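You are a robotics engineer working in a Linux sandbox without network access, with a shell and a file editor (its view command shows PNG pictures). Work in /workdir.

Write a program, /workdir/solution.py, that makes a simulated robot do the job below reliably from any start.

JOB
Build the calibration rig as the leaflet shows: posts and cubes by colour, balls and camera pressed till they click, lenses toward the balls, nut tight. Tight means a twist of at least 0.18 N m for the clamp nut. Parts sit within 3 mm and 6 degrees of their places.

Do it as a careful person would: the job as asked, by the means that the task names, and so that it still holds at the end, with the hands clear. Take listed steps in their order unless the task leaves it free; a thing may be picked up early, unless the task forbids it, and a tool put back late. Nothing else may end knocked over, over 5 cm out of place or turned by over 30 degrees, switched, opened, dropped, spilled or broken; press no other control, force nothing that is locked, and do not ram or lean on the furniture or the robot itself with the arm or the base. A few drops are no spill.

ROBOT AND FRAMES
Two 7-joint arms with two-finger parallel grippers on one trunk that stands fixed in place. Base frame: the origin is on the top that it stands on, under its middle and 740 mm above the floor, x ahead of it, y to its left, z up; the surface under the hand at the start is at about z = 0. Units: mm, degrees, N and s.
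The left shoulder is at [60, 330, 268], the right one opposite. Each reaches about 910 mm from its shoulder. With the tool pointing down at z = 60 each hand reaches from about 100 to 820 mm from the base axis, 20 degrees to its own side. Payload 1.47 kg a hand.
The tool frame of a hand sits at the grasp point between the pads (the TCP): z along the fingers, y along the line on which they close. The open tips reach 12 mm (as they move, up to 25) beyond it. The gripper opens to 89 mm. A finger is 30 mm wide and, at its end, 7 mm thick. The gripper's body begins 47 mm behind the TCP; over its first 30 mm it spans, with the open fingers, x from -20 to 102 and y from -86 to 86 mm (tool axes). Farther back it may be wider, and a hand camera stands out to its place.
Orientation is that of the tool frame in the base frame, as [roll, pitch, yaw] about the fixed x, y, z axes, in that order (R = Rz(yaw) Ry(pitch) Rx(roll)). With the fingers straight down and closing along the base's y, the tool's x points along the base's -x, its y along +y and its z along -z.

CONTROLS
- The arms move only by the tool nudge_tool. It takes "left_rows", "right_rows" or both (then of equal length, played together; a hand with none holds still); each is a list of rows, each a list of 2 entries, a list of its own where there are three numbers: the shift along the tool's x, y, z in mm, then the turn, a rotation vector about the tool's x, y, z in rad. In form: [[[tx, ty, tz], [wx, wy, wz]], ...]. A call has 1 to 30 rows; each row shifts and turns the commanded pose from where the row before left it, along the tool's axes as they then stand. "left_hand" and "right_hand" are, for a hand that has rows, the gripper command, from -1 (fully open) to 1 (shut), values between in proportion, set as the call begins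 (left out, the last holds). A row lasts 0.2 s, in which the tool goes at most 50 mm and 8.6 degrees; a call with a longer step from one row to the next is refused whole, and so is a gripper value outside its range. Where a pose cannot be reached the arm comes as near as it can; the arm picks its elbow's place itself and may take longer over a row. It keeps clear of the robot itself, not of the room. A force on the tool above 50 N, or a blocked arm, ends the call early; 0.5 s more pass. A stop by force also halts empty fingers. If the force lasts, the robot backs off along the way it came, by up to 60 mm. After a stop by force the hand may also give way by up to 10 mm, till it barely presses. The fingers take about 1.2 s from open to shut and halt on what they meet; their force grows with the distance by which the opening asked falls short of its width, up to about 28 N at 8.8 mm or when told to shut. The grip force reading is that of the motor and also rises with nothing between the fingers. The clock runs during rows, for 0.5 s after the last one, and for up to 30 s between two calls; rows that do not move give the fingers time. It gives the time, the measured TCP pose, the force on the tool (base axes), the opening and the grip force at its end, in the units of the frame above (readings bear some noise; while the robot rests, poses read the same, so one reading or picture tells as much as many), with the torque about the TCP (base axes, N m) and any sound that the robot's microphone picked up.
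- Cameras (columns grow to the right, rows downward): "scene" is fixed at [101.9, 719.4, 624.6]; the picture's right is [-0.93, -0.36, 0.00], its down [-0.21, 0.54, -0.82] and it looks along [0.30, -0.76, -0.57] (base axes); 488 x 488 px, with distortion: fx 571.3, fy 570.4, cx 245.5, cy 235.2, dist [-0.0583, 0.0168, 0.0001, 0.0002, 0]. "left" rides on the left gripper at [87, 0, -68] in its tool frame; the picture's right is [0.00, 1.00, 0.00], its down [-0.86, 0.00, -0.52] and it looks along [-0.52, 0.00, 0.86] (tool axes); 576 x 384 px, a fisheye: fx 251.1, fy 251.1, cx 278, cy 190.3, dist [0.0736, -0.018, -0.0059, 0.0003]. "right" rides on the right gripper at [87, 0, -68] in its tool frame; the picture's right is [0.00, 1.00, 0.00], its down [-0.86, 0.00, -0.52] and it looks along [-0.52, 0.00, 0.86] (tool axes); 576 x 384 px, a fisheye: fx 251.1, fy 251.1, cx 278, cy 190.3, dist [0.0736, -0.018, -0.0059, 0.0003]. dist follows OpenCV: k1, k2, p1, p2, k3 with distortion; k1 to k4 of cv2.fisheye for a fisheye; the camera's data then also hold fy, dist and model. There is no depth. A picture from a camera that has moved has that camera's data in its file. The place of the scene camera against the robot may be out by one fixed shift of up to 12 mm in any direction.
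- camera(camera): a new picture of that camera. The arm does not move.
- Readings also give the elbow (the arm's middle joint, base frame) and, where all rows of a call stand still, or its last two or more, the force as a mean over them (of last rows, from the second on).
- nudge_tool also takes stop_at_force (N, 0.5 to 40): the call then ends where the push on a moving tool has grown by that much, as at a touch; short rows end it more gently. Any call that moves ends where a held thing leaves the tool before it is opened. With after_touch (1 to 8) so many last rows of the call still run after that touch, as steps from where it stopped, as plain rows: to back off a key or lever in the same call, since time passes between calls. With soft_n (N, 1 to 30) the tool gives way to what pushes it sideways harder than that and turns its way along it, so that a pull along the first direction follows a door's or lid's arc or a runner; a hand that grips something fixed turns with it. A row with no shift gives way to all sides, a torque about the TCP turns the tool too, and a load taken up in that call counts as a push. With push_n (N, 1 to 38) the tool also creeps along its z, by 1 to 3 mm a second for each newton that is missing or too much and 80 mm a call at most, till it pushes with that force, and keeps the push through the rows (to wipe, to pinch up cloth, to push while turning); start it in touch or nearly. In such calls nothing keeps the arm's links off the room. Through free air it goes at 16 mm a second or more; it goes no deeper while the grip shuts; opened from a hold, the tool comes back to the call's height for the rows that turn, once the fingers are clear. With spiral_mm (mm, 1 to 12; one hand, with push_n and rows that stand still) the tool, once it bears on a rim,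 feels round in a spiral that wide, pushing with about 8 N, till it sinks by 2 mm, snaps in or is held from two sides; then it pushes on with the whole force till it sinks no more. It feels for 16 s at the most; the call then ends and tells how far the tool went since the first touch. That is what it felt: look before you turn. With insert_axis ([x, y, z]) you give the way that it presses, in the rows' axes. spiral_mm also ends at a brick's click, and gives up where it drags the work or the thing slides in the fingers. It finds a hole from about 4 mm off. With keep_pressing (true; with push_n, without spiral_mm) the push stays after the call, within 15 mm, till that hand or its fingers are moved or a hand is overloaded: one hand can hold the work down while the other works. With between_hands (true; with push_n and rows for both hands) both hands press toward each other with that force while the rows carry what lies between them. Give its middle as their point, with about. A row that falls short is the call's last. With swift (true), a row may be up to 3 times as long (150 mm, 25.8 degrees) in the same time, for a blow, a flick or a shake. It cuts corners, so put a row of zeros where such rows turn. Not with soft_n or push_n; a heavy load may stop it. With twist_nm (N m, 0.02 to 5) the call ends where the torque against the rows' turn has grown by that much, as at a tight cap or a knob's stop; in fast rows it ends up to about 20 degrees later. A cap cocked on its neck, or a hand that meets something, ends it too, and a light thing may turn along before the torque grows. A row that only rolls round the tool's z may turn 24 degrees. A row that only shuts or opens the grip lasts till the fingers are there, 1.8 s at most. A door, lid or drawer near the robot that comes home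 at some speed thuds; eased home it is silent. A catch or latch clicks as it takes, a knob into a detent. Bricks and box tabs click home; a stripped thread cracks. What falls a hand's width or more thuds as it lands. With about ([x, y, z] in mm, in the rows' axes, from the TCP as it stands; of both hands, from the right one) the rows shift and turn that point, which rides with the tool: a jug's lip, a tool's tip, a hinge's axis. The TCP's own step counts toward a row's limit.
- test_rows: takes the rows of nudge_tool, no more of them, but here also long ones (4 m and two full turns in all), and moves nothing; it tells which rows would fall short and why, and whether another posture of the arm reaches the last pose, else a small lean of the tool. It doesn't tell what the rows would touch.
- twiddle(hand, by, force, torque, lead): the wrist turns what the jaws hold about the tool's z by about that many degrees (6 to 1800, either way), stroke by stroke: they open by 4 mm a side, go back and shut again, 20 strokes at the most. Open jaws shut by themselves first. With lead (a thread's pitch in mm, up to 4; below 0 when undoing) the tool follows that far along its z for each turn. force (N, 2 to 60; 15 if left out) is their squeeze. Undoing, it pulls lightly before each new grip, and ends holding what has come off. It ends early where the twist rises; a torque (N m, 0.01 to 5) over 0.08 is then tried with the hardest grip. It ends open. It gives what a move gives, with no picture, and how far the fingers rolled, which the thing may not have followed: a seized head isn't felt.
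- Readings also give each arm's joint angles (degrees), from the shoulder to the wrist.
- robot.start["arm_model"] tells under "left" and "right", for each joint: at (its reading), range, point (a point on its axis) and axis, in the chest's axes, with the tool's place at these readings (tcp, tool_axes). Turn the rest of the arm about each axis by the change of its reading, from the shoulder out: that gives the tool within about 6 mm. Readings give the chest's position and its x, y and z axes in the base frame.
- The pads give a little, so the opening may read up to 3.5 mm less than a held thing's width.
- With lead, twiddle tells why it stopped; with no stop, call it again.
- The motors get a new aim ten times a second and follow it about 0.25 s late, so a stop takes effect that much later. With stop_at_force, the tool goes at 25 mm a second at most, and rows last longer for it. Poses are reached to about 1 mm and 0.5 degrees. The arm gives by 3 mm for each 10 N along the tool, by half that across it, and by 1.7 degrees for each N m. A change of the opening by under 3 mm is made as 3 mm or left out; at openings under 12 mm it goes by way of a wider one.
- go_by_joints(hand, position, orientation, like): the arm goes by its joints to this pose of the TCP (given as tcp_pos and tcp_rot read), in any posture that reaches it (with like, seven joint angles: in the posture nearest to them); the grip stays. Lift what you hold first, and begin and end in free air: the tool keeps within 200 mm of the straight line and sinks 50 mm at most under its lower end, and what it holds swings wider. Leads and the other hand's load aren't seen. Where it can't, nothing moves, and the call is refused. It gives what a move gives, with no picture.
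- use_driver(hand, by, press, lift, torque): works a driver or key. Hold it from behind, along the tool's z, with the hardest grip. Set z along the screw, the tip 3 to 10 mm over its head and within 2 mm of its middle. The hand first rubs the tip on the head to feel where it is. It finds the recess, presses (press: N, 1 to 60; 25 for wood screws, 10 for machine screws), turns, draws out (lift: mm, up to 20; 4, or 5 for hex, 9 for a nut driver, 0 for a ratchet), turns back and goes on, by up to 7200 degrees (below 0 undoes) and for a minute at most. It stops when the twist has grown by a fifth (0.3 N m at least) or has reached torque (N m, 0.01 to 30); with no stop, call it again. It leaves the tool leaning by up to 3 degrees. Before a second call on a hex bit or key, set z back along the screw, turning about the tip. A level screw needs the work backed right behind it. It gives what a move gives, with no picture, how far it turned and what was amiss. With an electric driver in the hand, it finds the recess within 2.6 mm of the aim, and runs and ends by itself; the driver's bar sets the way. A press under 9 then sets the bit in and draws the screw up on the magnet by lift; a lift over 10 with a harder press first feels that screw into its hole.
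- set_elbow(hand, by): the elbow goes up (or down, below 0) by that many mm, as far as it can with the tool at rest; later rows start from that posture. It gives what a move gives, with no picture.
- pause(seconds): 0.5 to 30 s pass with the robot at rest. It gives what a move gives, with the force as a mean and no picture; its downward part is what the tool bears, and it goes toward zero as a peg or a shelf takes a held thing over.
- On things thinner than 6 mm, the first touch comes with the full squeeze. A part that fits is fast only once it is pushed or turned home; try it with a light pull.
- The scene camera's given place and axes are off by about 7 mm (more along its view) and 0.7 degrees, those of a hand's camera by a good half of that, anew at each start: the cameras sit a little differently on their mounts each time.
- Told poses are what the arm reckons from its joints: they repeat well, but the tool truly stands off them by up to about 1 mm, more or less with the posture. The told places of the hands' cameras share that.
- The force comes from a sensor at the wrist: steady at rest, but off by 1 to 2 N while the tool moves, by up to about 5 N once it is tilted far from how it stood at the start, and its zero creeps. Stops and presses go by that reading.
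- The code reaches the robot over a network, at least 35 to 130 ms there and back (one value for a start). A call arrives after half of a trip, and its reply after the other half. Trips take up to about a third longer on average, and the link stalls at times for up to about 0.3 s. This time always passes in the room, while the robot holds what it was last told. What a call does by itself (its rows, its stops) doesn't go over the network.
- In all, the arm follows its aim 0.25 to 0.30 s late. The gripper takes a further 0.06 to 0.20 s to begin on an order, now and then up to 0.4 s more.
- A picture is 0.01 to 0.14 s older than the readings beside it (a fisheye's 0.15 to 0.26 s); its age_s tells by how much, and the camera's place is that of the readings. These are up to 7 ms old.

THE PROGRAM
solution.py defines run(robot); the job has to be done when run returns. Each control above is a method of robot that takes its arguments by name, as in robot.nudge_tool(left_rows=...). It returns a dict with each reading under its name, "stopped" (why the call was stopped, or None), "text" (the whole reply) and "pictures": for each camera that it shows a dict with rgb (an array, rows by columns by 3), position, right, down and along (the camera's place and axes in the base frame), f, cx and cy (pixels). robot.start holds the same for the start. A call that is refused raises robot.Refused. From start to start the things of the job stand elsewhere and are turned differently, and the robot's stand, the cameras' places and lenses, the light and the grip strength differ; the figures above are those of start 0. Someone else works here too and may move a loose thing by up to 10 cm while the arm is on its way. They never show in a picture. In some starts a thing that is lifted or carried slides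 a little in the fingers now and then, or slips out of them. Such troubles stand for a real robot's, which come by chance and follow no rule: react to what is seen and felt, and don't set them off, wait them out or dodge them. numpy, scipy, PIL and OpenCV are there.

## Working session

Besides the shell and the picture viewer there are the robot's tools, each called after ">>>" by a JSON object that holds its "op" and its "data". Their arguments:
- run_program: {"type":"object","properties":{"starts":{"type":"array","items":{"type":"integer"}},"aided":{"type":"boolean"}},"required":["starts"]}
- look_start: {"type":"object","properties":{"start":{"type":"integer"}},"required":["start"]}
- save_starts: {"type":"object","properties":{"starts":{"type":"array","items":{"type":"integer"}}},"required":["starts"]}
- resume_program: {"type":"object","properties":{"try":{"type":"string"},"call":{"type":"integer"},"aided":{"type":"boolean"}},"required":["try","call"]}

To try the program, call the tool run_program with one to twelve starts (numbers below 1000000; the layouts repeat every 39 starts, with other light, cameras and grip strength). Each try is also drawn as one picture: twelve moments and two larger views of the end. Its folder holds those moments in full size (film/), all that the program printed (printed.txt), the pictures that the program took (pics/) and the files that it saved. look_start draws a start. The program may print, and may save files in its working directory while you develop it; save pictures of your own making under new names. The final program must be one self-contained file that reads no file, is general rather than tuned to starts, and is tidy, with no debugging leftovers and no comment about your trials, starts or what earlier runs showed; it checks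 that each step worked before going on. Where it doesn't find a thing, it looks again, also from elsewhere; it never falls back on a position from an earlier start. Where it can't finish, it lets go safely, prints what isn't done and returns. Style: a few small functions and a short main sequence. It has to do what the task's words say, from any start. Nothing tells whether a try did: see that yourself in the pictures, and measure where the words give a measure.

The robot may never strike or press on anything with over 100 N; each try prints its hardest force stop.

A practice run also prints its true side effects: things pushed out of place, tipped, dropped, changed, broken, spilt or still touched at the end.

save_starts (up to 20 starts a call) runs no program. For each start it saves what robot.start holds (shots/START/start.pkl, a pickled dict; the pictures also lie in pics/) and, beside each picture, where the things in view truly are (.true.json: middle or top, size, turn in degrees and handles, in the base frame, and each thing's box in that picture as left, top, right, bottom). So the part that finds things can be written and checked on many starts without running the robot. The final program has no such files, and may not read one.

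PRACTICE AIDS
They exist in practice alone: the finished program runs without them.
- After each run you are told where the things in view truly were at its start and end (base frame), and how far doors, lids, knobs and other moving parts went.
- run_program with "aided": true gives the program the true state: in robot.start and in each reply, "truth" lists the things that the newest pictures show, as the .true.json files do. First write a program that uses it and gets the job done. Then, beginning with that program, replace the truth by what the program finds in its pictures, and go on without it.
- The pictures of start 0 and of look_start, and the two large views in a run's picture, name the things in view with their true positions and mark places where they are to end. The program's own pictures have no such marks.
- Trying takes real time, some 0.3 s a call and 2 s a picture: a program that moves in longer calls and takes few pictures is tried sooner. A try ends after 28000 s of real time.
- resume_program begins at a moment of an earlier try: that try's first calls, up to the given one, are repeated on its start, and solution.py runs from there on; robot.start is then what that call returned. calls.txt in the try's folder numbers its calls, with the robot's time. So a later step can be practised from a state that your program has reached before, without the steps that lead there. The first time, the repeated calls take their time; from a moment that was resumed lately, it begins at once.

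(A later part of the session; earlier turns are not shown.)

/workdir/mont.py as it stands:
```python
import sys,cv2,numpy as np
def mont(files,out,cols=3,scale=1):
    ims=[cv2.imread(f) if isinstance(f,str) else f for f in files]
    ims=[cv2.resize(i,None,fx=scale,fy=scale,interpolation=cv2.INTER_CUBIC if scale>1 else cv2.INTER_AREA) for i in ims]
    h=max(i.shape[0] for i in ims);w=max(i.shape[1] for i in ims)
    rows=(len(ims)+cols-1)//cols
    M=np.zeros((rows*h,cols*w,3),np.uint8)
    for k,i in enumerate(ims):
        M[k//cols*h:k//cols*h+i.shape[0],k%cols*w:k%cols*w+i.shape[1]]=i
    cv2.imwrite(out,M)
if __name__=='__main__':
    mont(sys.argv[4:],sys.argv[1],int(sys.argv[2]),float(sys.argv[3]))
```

```bash
cd /workdir; cat > tr.py <<'E'
import json,glob
def truth(s):
    out={}
    for f in glob.glob(f'shots/{s}/pics/*.true.json'):
        for t in json.load(open(f))['things']:
            out[(t['name'],tuple(t.get('centre',t.get('top',[]))))]=t
    return list(out.values())
if __name__=='__main__':
    import collections
    by=collections.defaultdict(list)
    for s in range(40):
        for t in truth(s): by[t['name']].append((s,t))
    for n,l in by.items():
        print(n,len(l),l[0][1]['size'],set(k for _,t in l for k in t))
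        if 'post' in n and n!='red post': continue
        print('  ','; '.join(f"{s}:{[int(v) for v in t['centre']]} {t['yaw']:.0f} {t['tilt']}".replace(', ',',') for s,t in l))
E
python3 tr.py
```

```text
rig base 40 [270.0, 160.0, 34.0] {'size', 'yaw', 'name', 'foot_top_z', 'tilt', 'box', 'centre'}
   0:[300,-13,17] -16 0; 1:[408,76,17] -84 0; 2:[398,86,17] 98 0; 3:[455,-55,17] -89 0; 4:[291,72,17] -180 0; 5:[262,9,17] 173 0; 6:[268,28,17] 32 0; 7:[332,-14,17] 164 0; 8:[358,227,17] -97 0; 9:[424,27,17] 4 0; 10:[387,132,17] -88 0; 11:[462,-91,17] -93 0; 12:[325,20,17] -90 0; 13:[332,50,17] -154 0; 14:[283,115,17] 5 0; 15:[378,-30,17] -89 0; 16:[396,16,17] -172 0; 17:[398,-66,17] -68 0; 18:[461,38,17] -85 0; 19:[247,95,17] 27 0; 20:[339,62,17] -89 0; 21:[375,20,17] -90 0; 22:[271,-123,17] -4 0; 23:[187,-29,17] -91 0; 24:[277,-141,17] 0 0; 25:[331,173,17] 39 0; 26:[393,-35,17] -82 0; 27:[234,63,17] 81 0; 28:[319,80,17] 155 0; 29:[346,103,17] 23 0; 30:[363,49,17] -81 0; 31:[357,-44,17] 154 0; 32:[314,9,17] -30 0; 33:[284,124,17] -84 0; 34:[336,87,17] 165 0; 35:[237,-62,17] -1 0; 36:[325,-60,17] 6 0; 37:[400,-18,17] -178 0; 38:[404,-43,17] -177 0; 39:[300,-13,17] -16 0
red post 80 [12.0, 12.0, 52.0] {'size', 'yaw', 'name', 'foot_top_z', 'tilt', 'box', 'centre'}
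   0:[392,-342,29] -90 0; 0:[392,-290,29] -90 0; 1:[392,-242,29] -90 0; 1:[392,-190,29] -90 0; 2:[392,-242,29] -90 0; 2:[392,-190,29] -90 0; 3:[392,-342,29] -90 0; 3:[392,-290,29] -90 0; 4:[292,-242,29] -90 0; 4:[292,-190,29] -90 0; 5:[392,-242,29] -90 0; 5:[392,-190,29] -90 0; 6:[392,-292,29] -90 0; 6:[392,-240,29] -90 0; 7:[342,-342,29] -90 0; 7:[342,-290,29] -90 0; 8:[342,-92,29] -90 0; 8:[342,-40,29] -90 0; 9:[392,-292,29] -90 0; 9:[392,-240,29] -90 0; 10:[392,-192,29] -90 0; 10:[392,-140,29] -90 0; 11:[392,-392,29] -90 0; 11:[392,-340,29] -90 0; 12:[342,-292,29] -90 0; 12:[342,-240,29] -90 0; 13:[392,-242,29] -90 0; 13:[392,-190,29] -90 0; 14:[292,-242,29] -90 0; 14:[292,-190,29] -90 0; 15:[392,-342,29] -90 0; 15:[392,-290,29] -90 0; 16:[392,-242,29] -90 0; 16:[392,-190,29] -90 0; 17:[590,-318,29] -45 0; 17:[553,-281,29] -45 0; 18:[392,-242,29] -90 0; 18:[392,-190,29] -90 0; 19:[342,-192,29] -90 0; 19:[342,-140,29] -90 0; 20:[392,-242,29] -90 0; 20:[392,-190,29] -90 0; 21:[392,-292,29] -90 0; 21:[392,-240,29] -90 0; 22:[342,-392,29] -90 0; 22:[342,-340,29] -90 0; 23:[392,-342,29] -90 0; 23:[392,-290,29] -90 0; 24:[392,-442,29] -90 0; 24:[392,-390,29] -90 0; 25:[392,-142,29] -90 0; 25:[392,-90,29] -90 0; 26:[392,-342,29] -90 0; 26:[392,-290,29] -90 0; 27:[392,-242,29] -90 0; 27:[392,-190,29] -90 0; 28:[342,-242,29] -90 0; 28:[342,-190,29] -90 0; 29:[392,-192,29] -90 0; 29:[392,-140,29] -90 0; 30:[392,-242,29] -90 0; 30:[392,-190,29] -90 0; 31:[392,-342,29] -90 0; 31:[392,-290,29] -90 0; 32:[392,-292,29] -90 0; 32:[392,-240,29] -90 0; 33:[292,-192,29] -90 0; 33:[292,-140,29] -90 0; 34:[392,-192,29] -90 0; 34:[392,-140,29] -90 0; 35:[342,-392,29] -90 0; 35:[342,-340,29] -90 0; 36:[342,-292,29] -90 0; 36:[342,-240,29] -90 0; 37:[392,-342,29] -90 0; 37:[392,-290,29] -90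 0; 38:[392,-342,29] -90 0; 38:[392,-290,29] -90 0; 39:[392,-342,29] -90 0; 39:[392,-290,29] -90 0
yellow post 80 [12.0, 12.0, 72.0] {'size', 'yaw', 'name', 'foot_top_z', 'tilt', 'box', 'centre'}
blue post 80 [12.0, 12.0, 92.0] {'size', 'yaw', 'name', 'foot_top_z', 'tilt', 'box', 'centre'}
green tag cube 38 [34.0, 34.0, 34.0] {'size', 'yaw', 'name', 'foot_top_z', 'tilt', 'box', 'centre'}
   0:[274,199,17] -115 0; 1:[303,277,17] 25 0; 2:[266,100,17] -1 0; 3:[246,176,17] -88 0; 4:[133,233,17] -111 0; 5:[285,222,17] -43 0; 6:[187,261,17] -125 0; 7:[125,54,17] 22 0; 8:[189,356,17] -42 0; 9:[269,230,17] -80 0; 10:[240,96,17] -167 0; 11:[268,77,17] 0 0; 12:[163,127,17] 37 0; 13:[239,273,17] 179 0; 14:[36,152,17] 54 0; 15:[192,198,17] 147 0; 16:[268,249,17] 96 0; 17:[168,-151,17] 26 0; 18:[304,131,17] -59 0; 19:[259,319,17] -74 0; 20:[205,220,17] -71 0; 21:[240,57,17] -150 0; 22:[330,5,17] -96 0; 23:[348,169,17] 158 0; 24:[160,25,17] -53 0; 25:[226,398,17] -73 0; 27:[375,169,17] 101 0; 28:[186,315,17] -124 0; 29:[167,307,17] -170 0; 30:[166,270,17] -15 0; 31:[272,125,17] -92 0; 32:[180,196,17] 11 0; 33:[68,119,17] -137 0; 34:[307,256,17] -152 0; 35:[276,145,17] -114 0; 37:[204,144,17] -100 0; 38:[254,94,17] -151 0; 39:[274,199,17] -115 0
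orange tag cube 40 [34.0, 34.0, 34.0] {'size', 'yaw', 'name', 'foot_top_z', 'tilt', 'box', 'centre'}
   0:[396,254,17] -39 0; 1:[188,262,17] 9 0; 2:[234,397,17] -48 0; 3:[327,286,17] 168 0; 4:[195,302,17] -107 0; 5:[239,315,17] 95 0; 6:[249,226,17] 87 0; 7:[109,188,17] -119 0; 8:[120,582,17] -28 0; 9:[201,302,17] -33 0; 10:[169,244,17] 119 0; 11:[348,295,17] 22 0; 12:[254,259,17] 1 0; 13:[395,312,17] -174 0; 14:[275,410,17] -96 0; 15:[191,289,17] -114 0; 16:[373,342,17] -41 0; 17:[41,-121,17] -65 0; 18:[152,246,17] 93 0; 19:[186,278,17] 71 0; 20:[272,372,17] 58 0; 21:[263,217,17] 75 0; 22:[129,184,17] -28 0; 23:[216,233,17] 111 0; 24:[236,130,17] -66 0; 25:[120,458,17] -155 0; 26:[168,202,17] 79 0; 27:[217,350,17] 3 0; 28:[302,333,17] -12 0; 29:[284,303,17] 164 0; 30:[330,325,17] 42 0; 31:[151,249,17] 170 0; 32:[186,309,17] -161 0; 33:[189,308,17] -133 0; 34:[137,218,17] 108 0; 35:[79,204,17] -167 0; 36:[179,270,17] -78 0; 37:[207,318,17] -18 0; 38:[298,221,17] -45 0; 39:[396,254,17] -39 0
camera mast 40 [20.0, 20.0, 126.0] {'size', 'yaw', 'name', 'foot_top_z', 'tilt', 'box', 'centre'}
   0:[460,170,66] -90 0; 1:[460,270,66] -90 0; 2:[460,270,66] -90 0; 3:[460,170,66] -90 0; 4:[360,270,66] -90 0; 5:[460,270,66] -90 0; 6:[460,220,66] -90 0; 7:[410,170,66] -90 0; 8:[410,420,66] -90 0; 9:[460,220,66] -90 0; 10:[460,320,66] -90 0; 11:[460,120,66] -90 0; 12:[410,220,66] -90 0; 13:[460,270,66] -90 0; 14:[360,270,66] -90 0; 15:[460,170,66] -90 0; 16:[460,270,66] -90 0; 17:[276,92,66] -45 0; 18:[460,270,66] -90 0; 19:[410,320,66] -90 0; 20:[460,270,66] -90 0; 21:[460,220,66] -90 0; 22:[410,120,66] -90 0; 23:[460,170,66] -90 0; 24:[460,70,66] -90 0; 25:[460,370,66] -90 0; 26:[460,170,66] -90 0; 27:[460,270,66] -90 0; 28:[410,270,66] -90 0; 29:[460,320,66] -90 0; 30:[460,270,66] -90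 0; 31:[460,170,66] -90 0; 32:[460,220,66] -90 0; 33:[360,320,66] -90 0; 34:[460,320,66] -90 0; 35:[410,120,66] -90 0; 36:[410,220,66] -90 0; 37:[460,170,66] -90 0; 38:[460,170,66] -90 0; 39:[460,170,66] -90 0
camera bracket 40 [74.0, 56.0, 18.0] {'size', 'yaw', 'name', 'foot_top_z', 'tilt', 'box', 'centre'}
   0:[127,208,9] -114 0; 1:[210,152,9] 70 0; 2:[331,350,9] 133 0; 3:[172,30,9] 125 0; 4:[297,380,9] 160 0; 5:[519,470,9] -10 0; 6:[402,311,9] -26 0; 7:[364,248,9] 117 0; 8:[340,556,9] -124 0; 9:[184,142,9] -89 0; 10:[383,434,9] 65 0; 11:[133,7,9] 39 0; 12:[353,317,9] 19 0; 13:[558,388,9] -68 0; 14:[112,447,9] -71 0; 15:[210,-59,9] 116 0; 16:[485,372,9] -159 0; 17:[123,35,9] -124 0; 18:[332,341,9] 9 0; 19:[385,423,9] 4 0; 20:[486,23,9] -105 0; 21:[538,215,9] 104 0; 22:[387,200,9] 133 0; 23:[388,-44,9] 135 0; 24:[445,223,9] 71 0; 25:[331,590,9] -86 0; 26:[353,252,9] 84 0; 27:[452,67,9] -82 0; 28:[482,283,9] 99 0; 29:[512,434,9] 136 0; 30:[201,93,9] -39 0; 31:[448,272,9] 60 0; 32:[354,390,9] 101 0; 33:[491,385,9] 5 0; 34:[320,465,9] 153 0; 35:[487,244,9] 10 0; 36:[416,123,9] 144 0; 37:[408,255,9] -131 0; 38:[596,305,9] 37 0; 39:[127,208,9] -114 0
marker ball 200 [25.0, 24.0, 32.0] {'size', 'yaw', 'name', 'foot_top_z', 'tilt', 'box', 'centre'}
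   0:[186,-163,11] 66 77; 0:[177,-215,11] 77 77; 0:[216,-321,11] 2 77; 0:[362,-236,11] -21 76; 0:[328,-290,19] -90 0; 1:[272,-138,19] -90 0; 1:[172,-162,11] 59 77; 1:[169,-230,11] -95 77; 1:[443,-98,11] -86 77; 1:[363,-175,11] -46 76; 2:[180,-71,11] -55 77; 2:[115,-124,11] -177 77; 2:[272,-342,11] 119 77; 2:[246,-43,11] -97 77; 2:[328,-190,19] -90 0; 3:[150,-260,11] -127 77; 3:[272,-290,19] -90 0; 3:[180,-321,11] -14 77; 3:[328,-238,19] -90 0; 3:[353,-324,13] 85 102; 4:[74,-57,11] -90 77; 4:[103,-225,11] -67 77; 4:[47,-143,11] -95 77; 4:[228,-138,19] -90 0; 4:[254,-185,12] 89 101; 5:[185,-134,11] 93 77; 5:[168,-210,11] 93 77; 5:[252,-342,11] -123 77; 5:[328,-138,19] -90 0; 5:[328,-190,19] -90 0; 6:[185,-179,11] -1 77; 6:[166,-242,11] 72 77; 6:[323,-356,11] 3 77; 6:[282,-146,11] 94 77; 6:[328,-240,19] -90 0; 7:[214,-177,11] 23 77; 7:[222,-290,19] -90 0; 7:[115,-224,11] 42 77; 7:[278,-238,19] -90 0; 7:[278,-290,19] -90 0; 8:[132,190,11] -102 77; 8:[4,97,11] -67 77; 8:[118,-153,11] 107 77; 8:[223,154,11] -139 77; 8:[278,-40,19] -90 0; 9:[154,-59,11] -145 77; 9:[272,-240,19] -90 0; 9:[158,-208,11] 134 77; 9:[326,-111,11] -172 77; 9:[328,-240,19] -90 0; 10:[143,-71,11] -121 77; 10:[230,-53,11] -69 77; 10:[162,-185,11] -7 77; 10:[254,-1,11] -144 77; 10:[328,-140,19] -90 0; 11:[246,-99,11] -26 77; 11:[272,-340,19] -90 0; 11:[216,-441,11] 101 77; 11:[323,-216,11] 38 77; 11:[328,-340,19] -90 0; 12:[189,-110,11] -173 77; 12:[89,-101,11] 39 77; 12:[107,-245,11] 139 77; 12:[165,-24,11] -137 77; 12:[278,-240,19] -90 0; 13:[156,-203,11] 78 77; 13:[136,-88,11] 14 77; 13:[162,-284,11] 46 77; 13:[328,-138,19] -90 0; 13:[328,-190,19] -90 0; 14:[105,47,11] -108 77; 14:[67,-225,11] -75 77; 14:[232,-312,11] -17 77; 14:[228,-138,19] -90 0; 14:[228,-190,19] -90 0; 15:[188,-190,11] 78 77; 15:[113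,-199,11] 25 77; 15:[326,-460,11] 145 77; 15:[328,-238,19] -90 0; 15:[490,-225,11] 35 77; 16:[181,-156,11] -62 77; 16:[272,-190,19] -90 0; 16:[120,-191,11] -91 77; 16:[328,-138,19] -90 0; 16:[328,-190,19] -90 0; 17:[270,-341,11] -153 77; 17:[468,-366,19] -45 0; 17:[393,-492,11] 78 77; 17:[471,-290,19] -45 0; 17:[508,-327,19] -45 0; 18:[185,-160,11] 104 77; 18:[272,-190,19] -90 0; 18:[167,-244,11] 74 77; 18:[328,-138,19] -90 0; 18:[328,-190,19] -90 0; 19:[139,-82,11] 169 77; 19:[87,-119,11] -9 77; 19:[149,-201,11] 96 77; 19:[278,-88,19] -90 0; 19:[278,-140,19] -90 0; 20:[106,-44,11] 80 77; 20:[141,-170,11] 98 77; 20:[155,-257,11] 124 77; 20:[452,-85,11] 151 77; 20:[353,-193,12] 74 101; 21:[239,-80,11] 47 77; 21:[138,-169,11] -21 77; 21:[272,-292,19] -90 0; 21:[351,-154,11] -47 77; 21:[328,-240,19] -90 0; 22:[37,-198,11] 92 77; 22:[222,-340,19] -90 0; 22:[14,-254,11] 77 77; 22:[278,-288,19] -90 0; 22:[278,-340,19] -90 0; 23:[333,-131,11] -144 77; 23:[58,-164,11] -106 77; 23:[174,-431,11] -97 77; 23:[328,-238,19] -90 0; 23:[328,-290,19] -90 0; 24:[334,-268,11] -23 77; 24:[152,-274,11] 84 77; 24:[116,-466,11] -64 77; 24:[328,-338,19] -90 0; 24:[328,-390,19] -90 0; 25:[118,43,11] -62 77; 25:[272,-90,19] -90 0; 25:[111,-61,11] 136 77; 25:[322,-12,12] 142 101; 25:[328,-90,19] -90 0; 26:[254,-47,11] 32 77; 26:[217,-236,11] 84 77; 26:[167,-250,11] -50 77; 26:[331,-213,13] -173 103; 26:[328,-290,19] -90 0; 26:[322,-374,11] -113 76; 27:[272,-138,19] -90 0; 27:[149,-175,11] -44 77; 27:[180,-304,11] -28 77; 27:[328,-138,19] -90 0; 27:[328,-190,19] -90 0; 28:[102,-34,11] 28 77; 28:[222,-190,19] -90 0; 28:[352,-363,11] 24 77; 28:[306,-101,11] 14 77; 28:[278,-190,19] -90 0; 29:[239,-85,12] -136 98; 29:[92,7,11] 74 77; 29:[222,-287,11] -148 77; 29:[328,-88,19] -90 0; 29:[328,-140,19] -90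 0; 30:[172,-53,11] -103 77; 30:[292,-301,11] 87 77; 30:[134,-167,11] -31 77; 30:[328,-138,19] -90 0; 30:[328,-190,19] -90 0; 31:[237,-248,11] 77 76; 31:[193,-224,11] 88 77; 31:[228,-371,11] -56 77; 31:[328,-238,19] -90 0; 31:[328,-290,19] -90 0; 32:[162,-162,11] -8 77; 32:[244,-269,12] -104 100; 32:[370,-418,11] 72 77; 32:[359,-186,11] -147 77; 32:[328,-240,19] -90 0; 33:[151,94,11] -14 77; 33:[147,-29,11] -35 77; 33:[46,-152,11] -155 77; 33:[212,-57,12] 141 90; 33:[228,-140,19] -90 0; 34:[228,-84,11] -2 77; 34:[134,-117,11] -61 77; 34:[287,-263,11] -178 77; 34:[328,-88,19] -90 0; 34:[356,-175,11] 3 77; 35:[144,-192,11] -80 77; 35:[222,-340,19] -90 0; 35:[216,-456,11] 79 77; 35:[278,-288,19] -90 0; 35:[278,-340,19] -90 0; 36:[225,-429,11] 156 77; 36:[278,-188,19] -90 0; 36:[278,-240,19] -90 0; 36:[383,-383,11] 169 77; 37:[201,-73,11] 98 77; 37:[268,-164,11] -168 77; 37:[175,-372,11] -99 77; 37:[360,-156,11] -31 77; 37:[359,-234,11] 0 77; 38:[158,-230,11] 28 77; 38:[240,-227,11] -16 77; 38:[212,-385,11] 104 77; 38:[185,-79,11] -126 77; 38:[328,-290,19] -90 0; 39:[186,-163,11] 66 77; 39:[177,-215,11] 77 77; 39:[216,-321,11] 2 77; 39:[362,-236,11] -21 76; 39:[328,-290,19] -90 0
clamp nut 1 [29.0, 29.0, 17.0] {'size', 'yaw', 'name', 'foot_top_z', 'tilt', 'box', 'centre'}
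   36:[331,140,9] -145 0
stereo camera 1 [28.0, 46.0, 30.0] {'size', 'yaw', 'name', 'foot_top_z', 'tilt', 'box', 'centre'}
   36:[270,287,15] 23 0
```

```bash
cd /workdir; cat > lib0.py <<'E'
import pickle
import numpy as np, cv2
from scipy.spatial.transform import Rotation as Rot

def rays(pic, uv):
    uv=np.asarray(uv,float).reshape(-1,1,2)
    K=np.array([[pic['f'],0,pic['cx']],[0,pic['fy'],pic['cy']],[0,0,1]])
    D=np.asarray(pic['dist'],float)
    n=(cv2.fisheye.undistortPoints(uv,K,D) if pic['model']=='fisheye' else cv2.undistortPoints(uv,K,D)).reshape(-1,2)
    d=n[:,:1]*np.asarray(pic['right'])+n[:,1:]*np.asarray(pic['down'])+np.asarray(pic['along'])
    return d/np.linalg.norm(d,axis=1,keepdims=True)
def on_plane(pic,uv,z):
    d=rays(pic,uv);o=np.asarray(pic['position'])
    return o+d*((z-o[2])/d[:,2:])
def project(pic,P):
    P=np.asarray(P,float)
    q=(P-np.asarray(pic['position']))@np.array([pic['right'],pic['down'],pic['along']]).T
    k=pic['dist']
    if pic['model']=='fisheye':
        r=np.hypot(q[...,0],q[...,1])+1e-9; t=np.arctan2(r,q[...,2]); t2=t*t
        s=t*(1+t2*(k[0]+t2*(k[1]+t2*(k[2]+t2*k[3]))))/r
        return np.stack([pic['cx']+pic['f']*s*q[...,0],pic['cy']+pic['fy']*s*q[...,1]],-1)
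    x=q[...,0]/q[...,2];y=q[...,1]/q[...,2];r2=x*x+y*y;s=1+r2*(k[0]+r2*(k[1]+r2*k[4]))
    return np.stack([pic['cx']+pic['f']*(x*s+2*k[2]*x*y+k[3]*(r2+2*x*x)),pic['cy']+pic['fy']*(y*s+k[2]*(r2+2*y*y)+2*k[3]*x*y)],-1)
def triang(obs):
    A=np.zeros((3,3));b=np.zeros(3)
    for pic,uv in obs:
        d=rays(pic,uv)[0];M=np.eye(3)-np.outer(d,d);A+=M;b+=M@np.asarray(pic['position'])
    return np.linalg.solve(A,b)
def Rz(a): return Rot.from_euler('z',a,degrees=True).as_matrix()
def Ry(a): return Rot.from_euler('y',a,degrees=True).as_matrix()
def Rx(a): return Rot.from_euler('x',a,degrees=True).as_matrix()
DOWN=np.diag([-1.,1,-1])
def down(yaw=0,pitch=0): return Rz(yaw)@DOWN@Ry(pitch)

class Bot:
    def __init__(s,robot): s.r=robot; s.last=robot.start; s.n=0
    def pose(s,h): return np.array(s.last[h+'_tcp_pos']),Rot.from_euler('xyz',s.last[h+'_tcp_rot'],degrees=True).as_matrix()
    def call(s,name,**kw):
        s.last=getattr(s.r,name)(**kw); return s.last
    def show(s,h,tag=''):
        l=s.last
        print(tag,'t',l['time'],l[h+'_tcp_pos'],l[h+'_tcp_rot'],'F',l[h+'_contact_force'],'M',l[h+'_moment'],'w',l[h+'_width'],'g',l[h+'_grasp_force'],'stop',l['stopped'],
              '|',' / '.join(x for x in l['text'].split('\n') if not x.startswith(('time','left_','right_','chest'))))
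    def rows(s,h,p,R,step=45,turn=8):
        p0,R0=s.pose(h)
        if R is None: R=R0
        w=Rot.from_matrix(R0.T@R).as_rotvec(); d=np.asarray(p,float)-p0
        n=int(max(1,np.ceil(np.linalg.norm(d)/step),np.ceil(np.degrees(np.linalg.norm(w))/turn)))
        return [[((R0@Rot.from_rotvec(w*i/n).as_matrix()).T@d/n).tolist(),(w/n).tolist()] for i in range(n)]
    def move(s,h,p,R=None,step=45,turn=8,width=None,**kw):
        rows=s.rows(h,p,R,step,turn)
        if width is not None: kw[h+'_hand']=float(np.clip(1-2*width/89,-1,1))
        for i in range(0,len(rows),30):
            s.call('nudge_tool',**{h+'_rows':rows[i:i+30]},**kw)
            if s.last['stopped']: break
        s.show(h,'move '+str(np.round(p,1)))
        return s.last
    def grip(s,h,width,n=1):
        s.call('nudge_tool',**{h+'_rows':[[[0,0,0],[0,0,0]]]*n,h+'_hand':float(np.clip(1-2*width/89,-1,1))}); s.show(h,'grip %s'%width)
    def pic(s,cam,name=None):
        r=s.r.camera(camera=cam); p=r['pictures'][cam]
        p=dict(p); p['reading']={k:v for k,v in r.items() if k!='pictures'}
        pickle.dump(p,open('%s.pkl'%(name or 'p%02d'%s.n),'wb')); s.n+=1
        return p
E
python3 - <<'E'
exec(open('/workdir/lib0.py').read())
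d=pickle.load(open('/workdir/shots/0/start.pkl','rb'))['pictures']
print(on_plane(d['left'],[[165,208],[392,214]],0))
print(on_plane(d['scene'],[[191,203],[58,341]],0))
print(triang([(d['scene'],[113,69]),(d['right'],[495,375])]), on_plane(d['right'],[[460,193]],0))
for z in (150,200,250): print(on_plane(d['scene'],[[113,69]],z))
print(on_plane(d['left'],[[317,174]],17),on_plane(d['left'],[[449,154]],30))
E
```

```text
[[ 560.29510571 -156.36993381    0.        ]
 [ 573.22091431  273.11254979    0.        ]]
[[ 570.94339378 -178.44401478    0.        ]
 [ 587.54663203  252.61043251    0.        ]]
[ 698.30235628 -148.16009353  278.25137418] [[ 555.51978305 -138.11699258    0.        ]]
[[ 919.03830308 -469.27008081  150.        ]]
[[ 832.9512505  -344.04145873  200.        ]]
[[ 746.86419792 -218.81283664  250.        ]]
[[480.81916975 116.3594306   17.        ]] [[433.29260109 333.12033083  30.        ]]
```

```bash
cd /workdir; cat > e1.py <<'E'
def cam_to(b,h,c,R):
    b.move(h,np.array(c,float)-R@np.array([87,0,-68.]),R)
def run(robot):
    b=Bot(robot); h='left'
    print([m for m in dir(robot) if not m.startswith('_')])
    R=down(0,-48); print(R)
    n=np.array([-.906,0,.423]);u=np.array([.423,0,.906])
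    for s,ys in ((225,(-90,10,110,210)),(135,(210,110,10,-90))):
        for y in ys:
            cam_to(b,h,np.array([565,y,0])+u*s+n*135+[0,0,10],R); b.pic(h)
    R=down(0,-30)
    for y in (-40,150):
        cam_to(b,h,[490,y,185],R); b.pic(h)
    print(b.last['text'])
    b.move(h,[400,100,260],down())
    for c in ([280,-10,230],[170,10,140],[380,-30,140],[110,190,130],[260,190,140],[410,320,140],[430,90,135]):
        b.move(h,[c[0]+87,c[1],200],down())
        cam_to(b,h,c,down()); b.pic(h)
        b.move(h,[c[0]+87,c[1],200],down())
E
cat lib0.py e1.py > solution.py
```

```text
(no output)
```

>>> {"op": "run_program", "data": {"starts": [0]}}

```text
start 0: the program ran to its end; ended at 55 s after 49 calls; force stops 0; side effects: none; picture: runs/004_start0/film.png
truly, at the start (base frame, mm): rig base middle [300.0, -13.0, 17.0], turned -16.0 degrees; red post middle [392.0, -342.0, 29.0], turned -90.0 degrees; yellow post middle [392.0, -238.0, 39.0], turned -90.0 degrees; blue post middle [448.0, -290.0, 49.0], turned -90.0 degrees; red post middle [392.0, -290.0, 29.0], turned -90.0 degrees; blue post middle [448.0, -342.0, 49.0], turned -90.0 degrees; yellow post middle [448.0, -238.0, 39.0], turned -90.0 degrees; green tag cube middle [274.0, 199.0, 17.0], turned -115.0 degrees; orange tag cube middle [396.0, 254.0, 17.0], turned -39.0 degrees; camera mast middle [460.0, 170.0, 66.0], turned -90.0 degrees; camera bracket middle [127.0, 208.0, 9.0], turned -114.0 degrees; marker ball middle [186.0, -163.0, 11.0], turned 66.0 degrees; marker ball middle [177.0, -215.0, 11.0], turned 77.0 degrees; marker ball middle [216.0, -321.0, 11.0], turned 2.0 degrees; marker ball middle [362.0, -236.0, 11.0], turned -21.0 degrees; marker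 ball middle [328.0, -290.0, 19.0], turned -90.0 degrees
truly, at the end (base frame, mm): rig base middle [300.0, -13.0, 17.0], turned -16.0 degrees; red post middle [392.0, -342.0, 29.0], turned -90.0 degrees; yellow post middle [392.0, -238.0, 39.0], turned -90.0 degrees; blue post middle [448.0, -290.0, 49.0], turned -90.0 degrees; red post middle [392.0, -290.0, 29.0], turned -90.0 degrees; blue post middle [448.0, -342.0, 49.0], turned -90.0 degrees; yellow post middle [448.0, -238.0, 39.0], turned -90.0 degrees; green tag cube middle [274.0, 199.0, 17.0], turned -115.0 degrees; orange tag cube middle [396.0, 254.0, 17.0], turned -39.0 degrees; camera mast middle [460.0, 170.0, 66.0], turned -90.0 degrees; marker ball middle [186.0, -163.0, 11.0], turned 66.0 degrees; marker ball middle [177.0, -215.0, 11.0], turned 77.0 degrees; marker ball middle [216.0, -321.0, 11.0], turned 2.0 degrees; marker ball middle [362.0, -236.0, 11.0], turned -21.0 degrees; marker ball middle [328.0, -290.0, 19.0], turned -90.0 degrees; marker ball middle [361.0, -406.0, 11.0], turned -31.0 degrees
4, 0.0] M [-0.07, -0.03, 0.0] w 88.9 g 0.1 stop None | left joints allow a turn about the tool's z of: [70.0, -320.0]
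move [197 190 200] t 34.6 [197.2, 189.9, 200.2] [-179.8, 0.0, 179.9] F [-0.2, 0.0, 0.0] M [0.0, -0.04, 0.01] w 88.9 g 0.1 stop None | left joints allow a turn about the tool's z of: [110.0, -200.0]
move [197. 190.  62.] t 37.2 [197.3, 190.0, 61.6] [179.9, 0.0, 180.0] F [-0.1, 0.1, -0.4] M [0.01, -0.01, 0.01] w 88.9 g 0.1 stop None | left joints allow a turn about the tool's z of: [90.0, -290.0]
move [197 190 200] t 38.7 [196.5, 190.0, 200.5] [-179.9, 0.3, -180.0] F [0.0, -0.2, 0.3] M [0.02, 0.0, 0.01] w 88.9 g 0.0 stop None | left joints allow a turn about the tool's z of: [110.0, -330.0]
move [347 190 200] t 41.0 [346.1, 189.8, 199.1] [179.9, -0.3, -180.0] F [-0.3, 0.2, -0.4] M [-0.04, -0.03, 0.01] w 88.9 g 0.0 stop None | left joints allow a turn about the tool's z of: [80.0, -360.0]
move [347. 190.  72.] t 43.0 [348.0, 190.6, 71.6] [-179.9, 0.2, -180.0] F [-0.3, -0.1, 0.1] M [0.03, -0.04, 0.0] w 88.9 g 0.1 stop None | left joints allow a turn about the tool's z of: [70.0, -310.0]
move [347 190 200] t 44.3 [346.9, 189.8, 200.4] [-180.0, 0.0, 180.0] F [0.4, 0.3, 0.0] M [-0.05, 0.06, 0.01] w 88.9 g 0.1 stop None | left joints allow a turn about the tool's z of: [80.0, -360.0]
move [497 320 200] t 46.7 [497.1, 319.8, 199.4] [179.9, -0.1, 180.0] F [-0.2, 0.0, 0.3] M [0.01, -0.03, 0.01] w 88.9 g 0.1 stop None | left joints allow a turn about the tool's z of: [50.0, -350.0]
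move [497. 320.  72.] t 48.8 [497.5, 319.7, 72.0] [-180.0, -0.2, 180.0] F [0.2, -0.2, -0.3] M [0.02, 0.02, 0.0] w 88.9 g 0.1 stop None | left joints allow a turn about the tool's z of: [40.0, -340.0]
move [497 320 200] t 50.2 [496.0, 320.2, 200.5] [180.0, 0.3, 180.0] F [-0.1, 0.7, -0.2] M [-0.1, -0.01, 0.01] w 88.9 g 0.1 stop None | left joints allow a turn about the tool's z of: [50.0, -350.0]
move [517  90 200] t 52.0 [517.1, 89.8, 199.8] [179.8, 0.1, 180.0] F [-0.1, 0.3, 0.1] M [-0.04, -0.01, 0.01] w 88.9 g 0.1 stop None | left joints allow a turn about the tool's z of: [60.0, -320.0]
move [517.  90.  67.] t 53.3 [516.9, 89.6, 66.6] [-179.7, -0.1, 180.0] F [0.6, 0.5, 0.1] M [-0.06, 0.08, 0.01] w 88.9 g 0.1 stop None | left joints allow a turn about the tool's z of: [60.0, -310.0]
move [517  90 200] t 54.6 [516.6, 90.7, 200.8] [180.0, 0.0, -180.0] F [0.2, -0.2, 0.0] M [0.03, 0.02, 0.0] w 88.9 g 0.0 stop None | left joints allow a turn about the tool's z of: [60.0, -320.0]
```

```bash
cd /workdir; ls runs/004_start0 runs/004_start0/*/ | head -90; head -c 3500 runs/004_start0/printed.txt; head -c 600 runs/004_start0/calls.txt
```

```text
runs/004_start0:
calls.txt
film
film.png
p00.pkl
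p01.pkl
p02.pkl
p03.pkl
p04.pkl
p05.pkl
p06.pkl
p07.pkl
p08.pkl
p09.pkl
p10.pkl
p11.pkl
p12.pkl
p13.pkl
p14.pkl
p15.pkl
p16.pkl
pics
printed.txt
solution.py

runs/004_start0/film/:
00_0s.png
01_6s.png
02_12s.png
03_17s.png
04_23s.png
05_28s.png
06_28s.png
07_35s.png
08_41s.png
09_47s.png
10_52s.png
11_55s.png

runs/004_start0/pics/:
000_left.json
000_left.png
000_right.json
000_right.png
000_scene.json
000_scene.png
002_left.json
002_left.png
004_left.json
004_left.png
007_left.json
007_left.png
009_left.json
009_left.png
011_left.json
011_left.png
013_left.json
013_left.png
016_left.json
016_left.png
018_left.json
018_left.png
020_left.json
020_left.png
023_left.json
023_left.png
027_left.json
027_left.png
032_left.json
032_left.png
037_left.json
037_left.png
042_left.json
042_left.png
047_left.json
047_left.png
052_left.json
052_left.png
057_left.json
057_left.png
['Refused', 'start']
[[-0.66913061  0.          0.74314483]
 [ 0.          1.          0.        ]
 [-0.74314483  0.         -0.66913061]]
move [646.6 -90.  290.1] t 2.2 [646.0, -90.7, 289.9] [179.9, 48.1, -179.9] F [0.9, 0.3, -2.2] M [-0.02, -0.15, -0.03] w 88.9 g 0.0 stop None | left joints allow a turn about the tool's z of: [70.0, -340.0]
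move [646.6  10.  290.1] t 3.5 [646.8, 10.5, 290.3] [-179.8, 47.9, 179.9] F [1.5, 0.5, -1.3] M [-0.04, 0.01, -0.05] w 88.9 g 0.1 stop None | left joints allow a turn about the tool's z of: [70.0, -360.0]
move [646.6 110.  290.1] t 5.6 [647.2, 109.3, 290.5] [-179.9, 47.9, 180.0] F [1.5, 0.0, -2.0] M [0.0, -0.08, 0.0] w 88.9 g 0.2 stop None | left joints allow a turn about the tool's z of: [60.0, -290.0]
move [646.6 210.  290.1] t 7.0 [646.6, 210.1, 290.0] [-179.9, 47.9, -179.9] F [1.3, 0.2, -1.9] M [0.0, -0.07, -0.02] w 88.9 g 0.0 stop None | left joints allow a turn about the tool's z of: [50.0, -300.0]
move [608.5 210.  208.6] t 8.3 [608.9, 210.4, 208.4] [179.7, 48.4, 179.9] F [1.2, 0.2, -1.7] M [-0.01, -0.09, -0.02] w 88.9 g 0.1 stop None | left joints allow a turn about the tool's z of: [90.0, -250.0]
move [608.5 110.  208.6] t 10.4 [608.7, 111.8, 208.6] [-179.9, 47.8, -179.9] F [1.0, 0.1, -1.9] M [0.0, -0.12, -0.01] w 88.9 g 0.0 stop None | left joints allow a turn about the tool's z of: [90.0, -260.0]
move [608.5  10.  208.6] t 11.8 [607.6, 9.1, 209.3] [-179.9, 47.8, -179.9] F [0.8, 0.2, -1.8] M [-0.02, -0.13, -0.02] w 88.9 g 0.0 stop None | left joints allow a turn about the tool's z of: [90.0, -260.0]
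move [608.5 -90.  208.6] t 13.9 [608.7, -90.2, 207.7] [179.9, 48.2, 179.9] F [1.4, 0.4, -1.9] M [-0.04, -0.07, -0.04] w 88.9 g 0.1 stop None | left joints allow a turn about the tool's z of: [90.0, -340.0]
move [599.3 -40.  169.6] t 15.2 [599.0, -40.3, 170.6] [180.0, 30.2, 180.0] F [0.8, 0.7, -1.3] M [-0.09, -0.01, -0.05] w 88.9 g 0.0 stop None | left joints allow a turn about the tool's z of: [70.0, -350.0]
move [599.3 150.  169.6] t 16.9 [599.5, 149.9, 168.9] [-179.9, 29.9, 180.0] F [0.2, 0.3, -1.5] M [-0.04, -0.07, -0.02] w 88.9 g 0.1 stop None | left joints allow a turn about the tool's z of: [50.0, -360.0]
time: 16.9
left_tcp_pos: [599.5, 149.9, 168.9]
left_tcp_rot: [-179.9, 29.9, 180.0]
left_contact_force: [0.2, 0.3, -1.5]
left_moment: [-0.04, -0.07, -0.02]
left_width: 88.9
left_grasp_force: 0.1
left_joint angles: [7.3, 9.3, 11.4, 126.6, -34.9, 18.7, -131.2]
left_elbow: [155.9, 307.2, 548.8]
right_tcp_pos: [439.3, -467.0, 263.3]
right_tcp_rot: [-179.9, 0.0, -179.9]
right_contact_force: [0.2, 0.1, 0.1]
right_moment: [-0.01, 0.02, 0.0]
right_width: 88.9
right_grasp_force: 0.0
right_joint angles: [-74.4, -21.9, 47.9, 125.2, 17.0, 70.7, 145.4]
right_elbow: [77.1, -246.1, 552.9]
left joints allow a turn about the tool's z of: [50.0, -360.0]
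chest position: [-0.1, -0.2, 268.0]
chest axes: [[1.0, 0.0001, 0.0], [-0.0001, 1.0, 0.0], [0.0, 0.0, 1.0]]
move [400 100 260] t 18.6 [400.3, 100.8, 260.5] [180.0, 0.2, -180.0] F [0.1, 0.2, -0.1] M [-0.02, 0.01, 0.01] w 88.9 g 0.2 stop None | left joints allow a turn about the tool's z of: [30.0, -360.0]
move [367 -10 200] t 19.9 [366.9, -10.6, 200.4] [179.8, 0.0, -179.9] F [-0.4, 0.0, 0.4] M [-0.01, -0.07, 0.01] w 88.9 g 0.0 stop None | left joints allow a turn about the tool's z of: [40.0, -300.0]
move [367. -10. 162.] t 20.7 [367.2, -9.2, 161.6] [-179.8, -0.3, -179.9] F [0.0, 0.4, 0.5] M [-0.06, 0.0, 0.01] w 88.9 g 0.0 stop None | left joints allow a turn1 2.2 s nudge_tool
2 2.2 s camera
3 3.5 s nudge_tool
4 3.5 s camera
5 5.6 s nudge_tool
6 5.7 s camera
7 7.0 s nudge_tool
8 7.1 s camera
9 8.3 s nudge_tool
10 8.3 s camera
11 10.4 s nudge_tool
12 10.4 s camera
13 11.8 s nudge_tool
14 11.9 s camera
15 13.9 s nudge_tool
16 14.0 s camera
17 15.2 s nudge_tool
18 15.3 s camera
19 16.9 s nudge_tool
20 17.0 s camera
21 18.6 s nudge_tool
22 19.9 s nudge_tool
23 20.7 s nudge_tool
24 20.8 s camera
25 21.6 s nudge_tool
26 23.0 s nudge_tool
27 24.2 s nudge_tool
28 24.3 s camera
29 25.7 s nudge_tool
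30 28.1 s nudge_tool
31 29.5 s nudge_tool
32 29.6 s camera
```

```bash
cd /workdir; python3 - <<'E'
exec(open('/workdir/lib0.py').read())
from mont import mont
P=[pickle.load(open(f'runs/004_start0/p{i:02d}.pkl','rb')) for i in range(17)]
def im(p): return np.ascontiguousarray(np.clip(p['rgb'][::-1,::-1,::-1]*1.3,0,255).astype(np.uint8))
mont([im(P[i]) for i in (3,2,1,0)],'tmp/a.png',2,1.6)
mont([im(P[i]) for i in (4,5,6,7)],'tmp/b.png',2,1.6)
mont([im(P[i]) for i in (8,9,10,11)],'tmp/c.png',2,1.6)
mont([im(P[i]) for i in (13,14,15,16)],'tmp/d.png',2,1.6)
E
```

```text
(no output)
```

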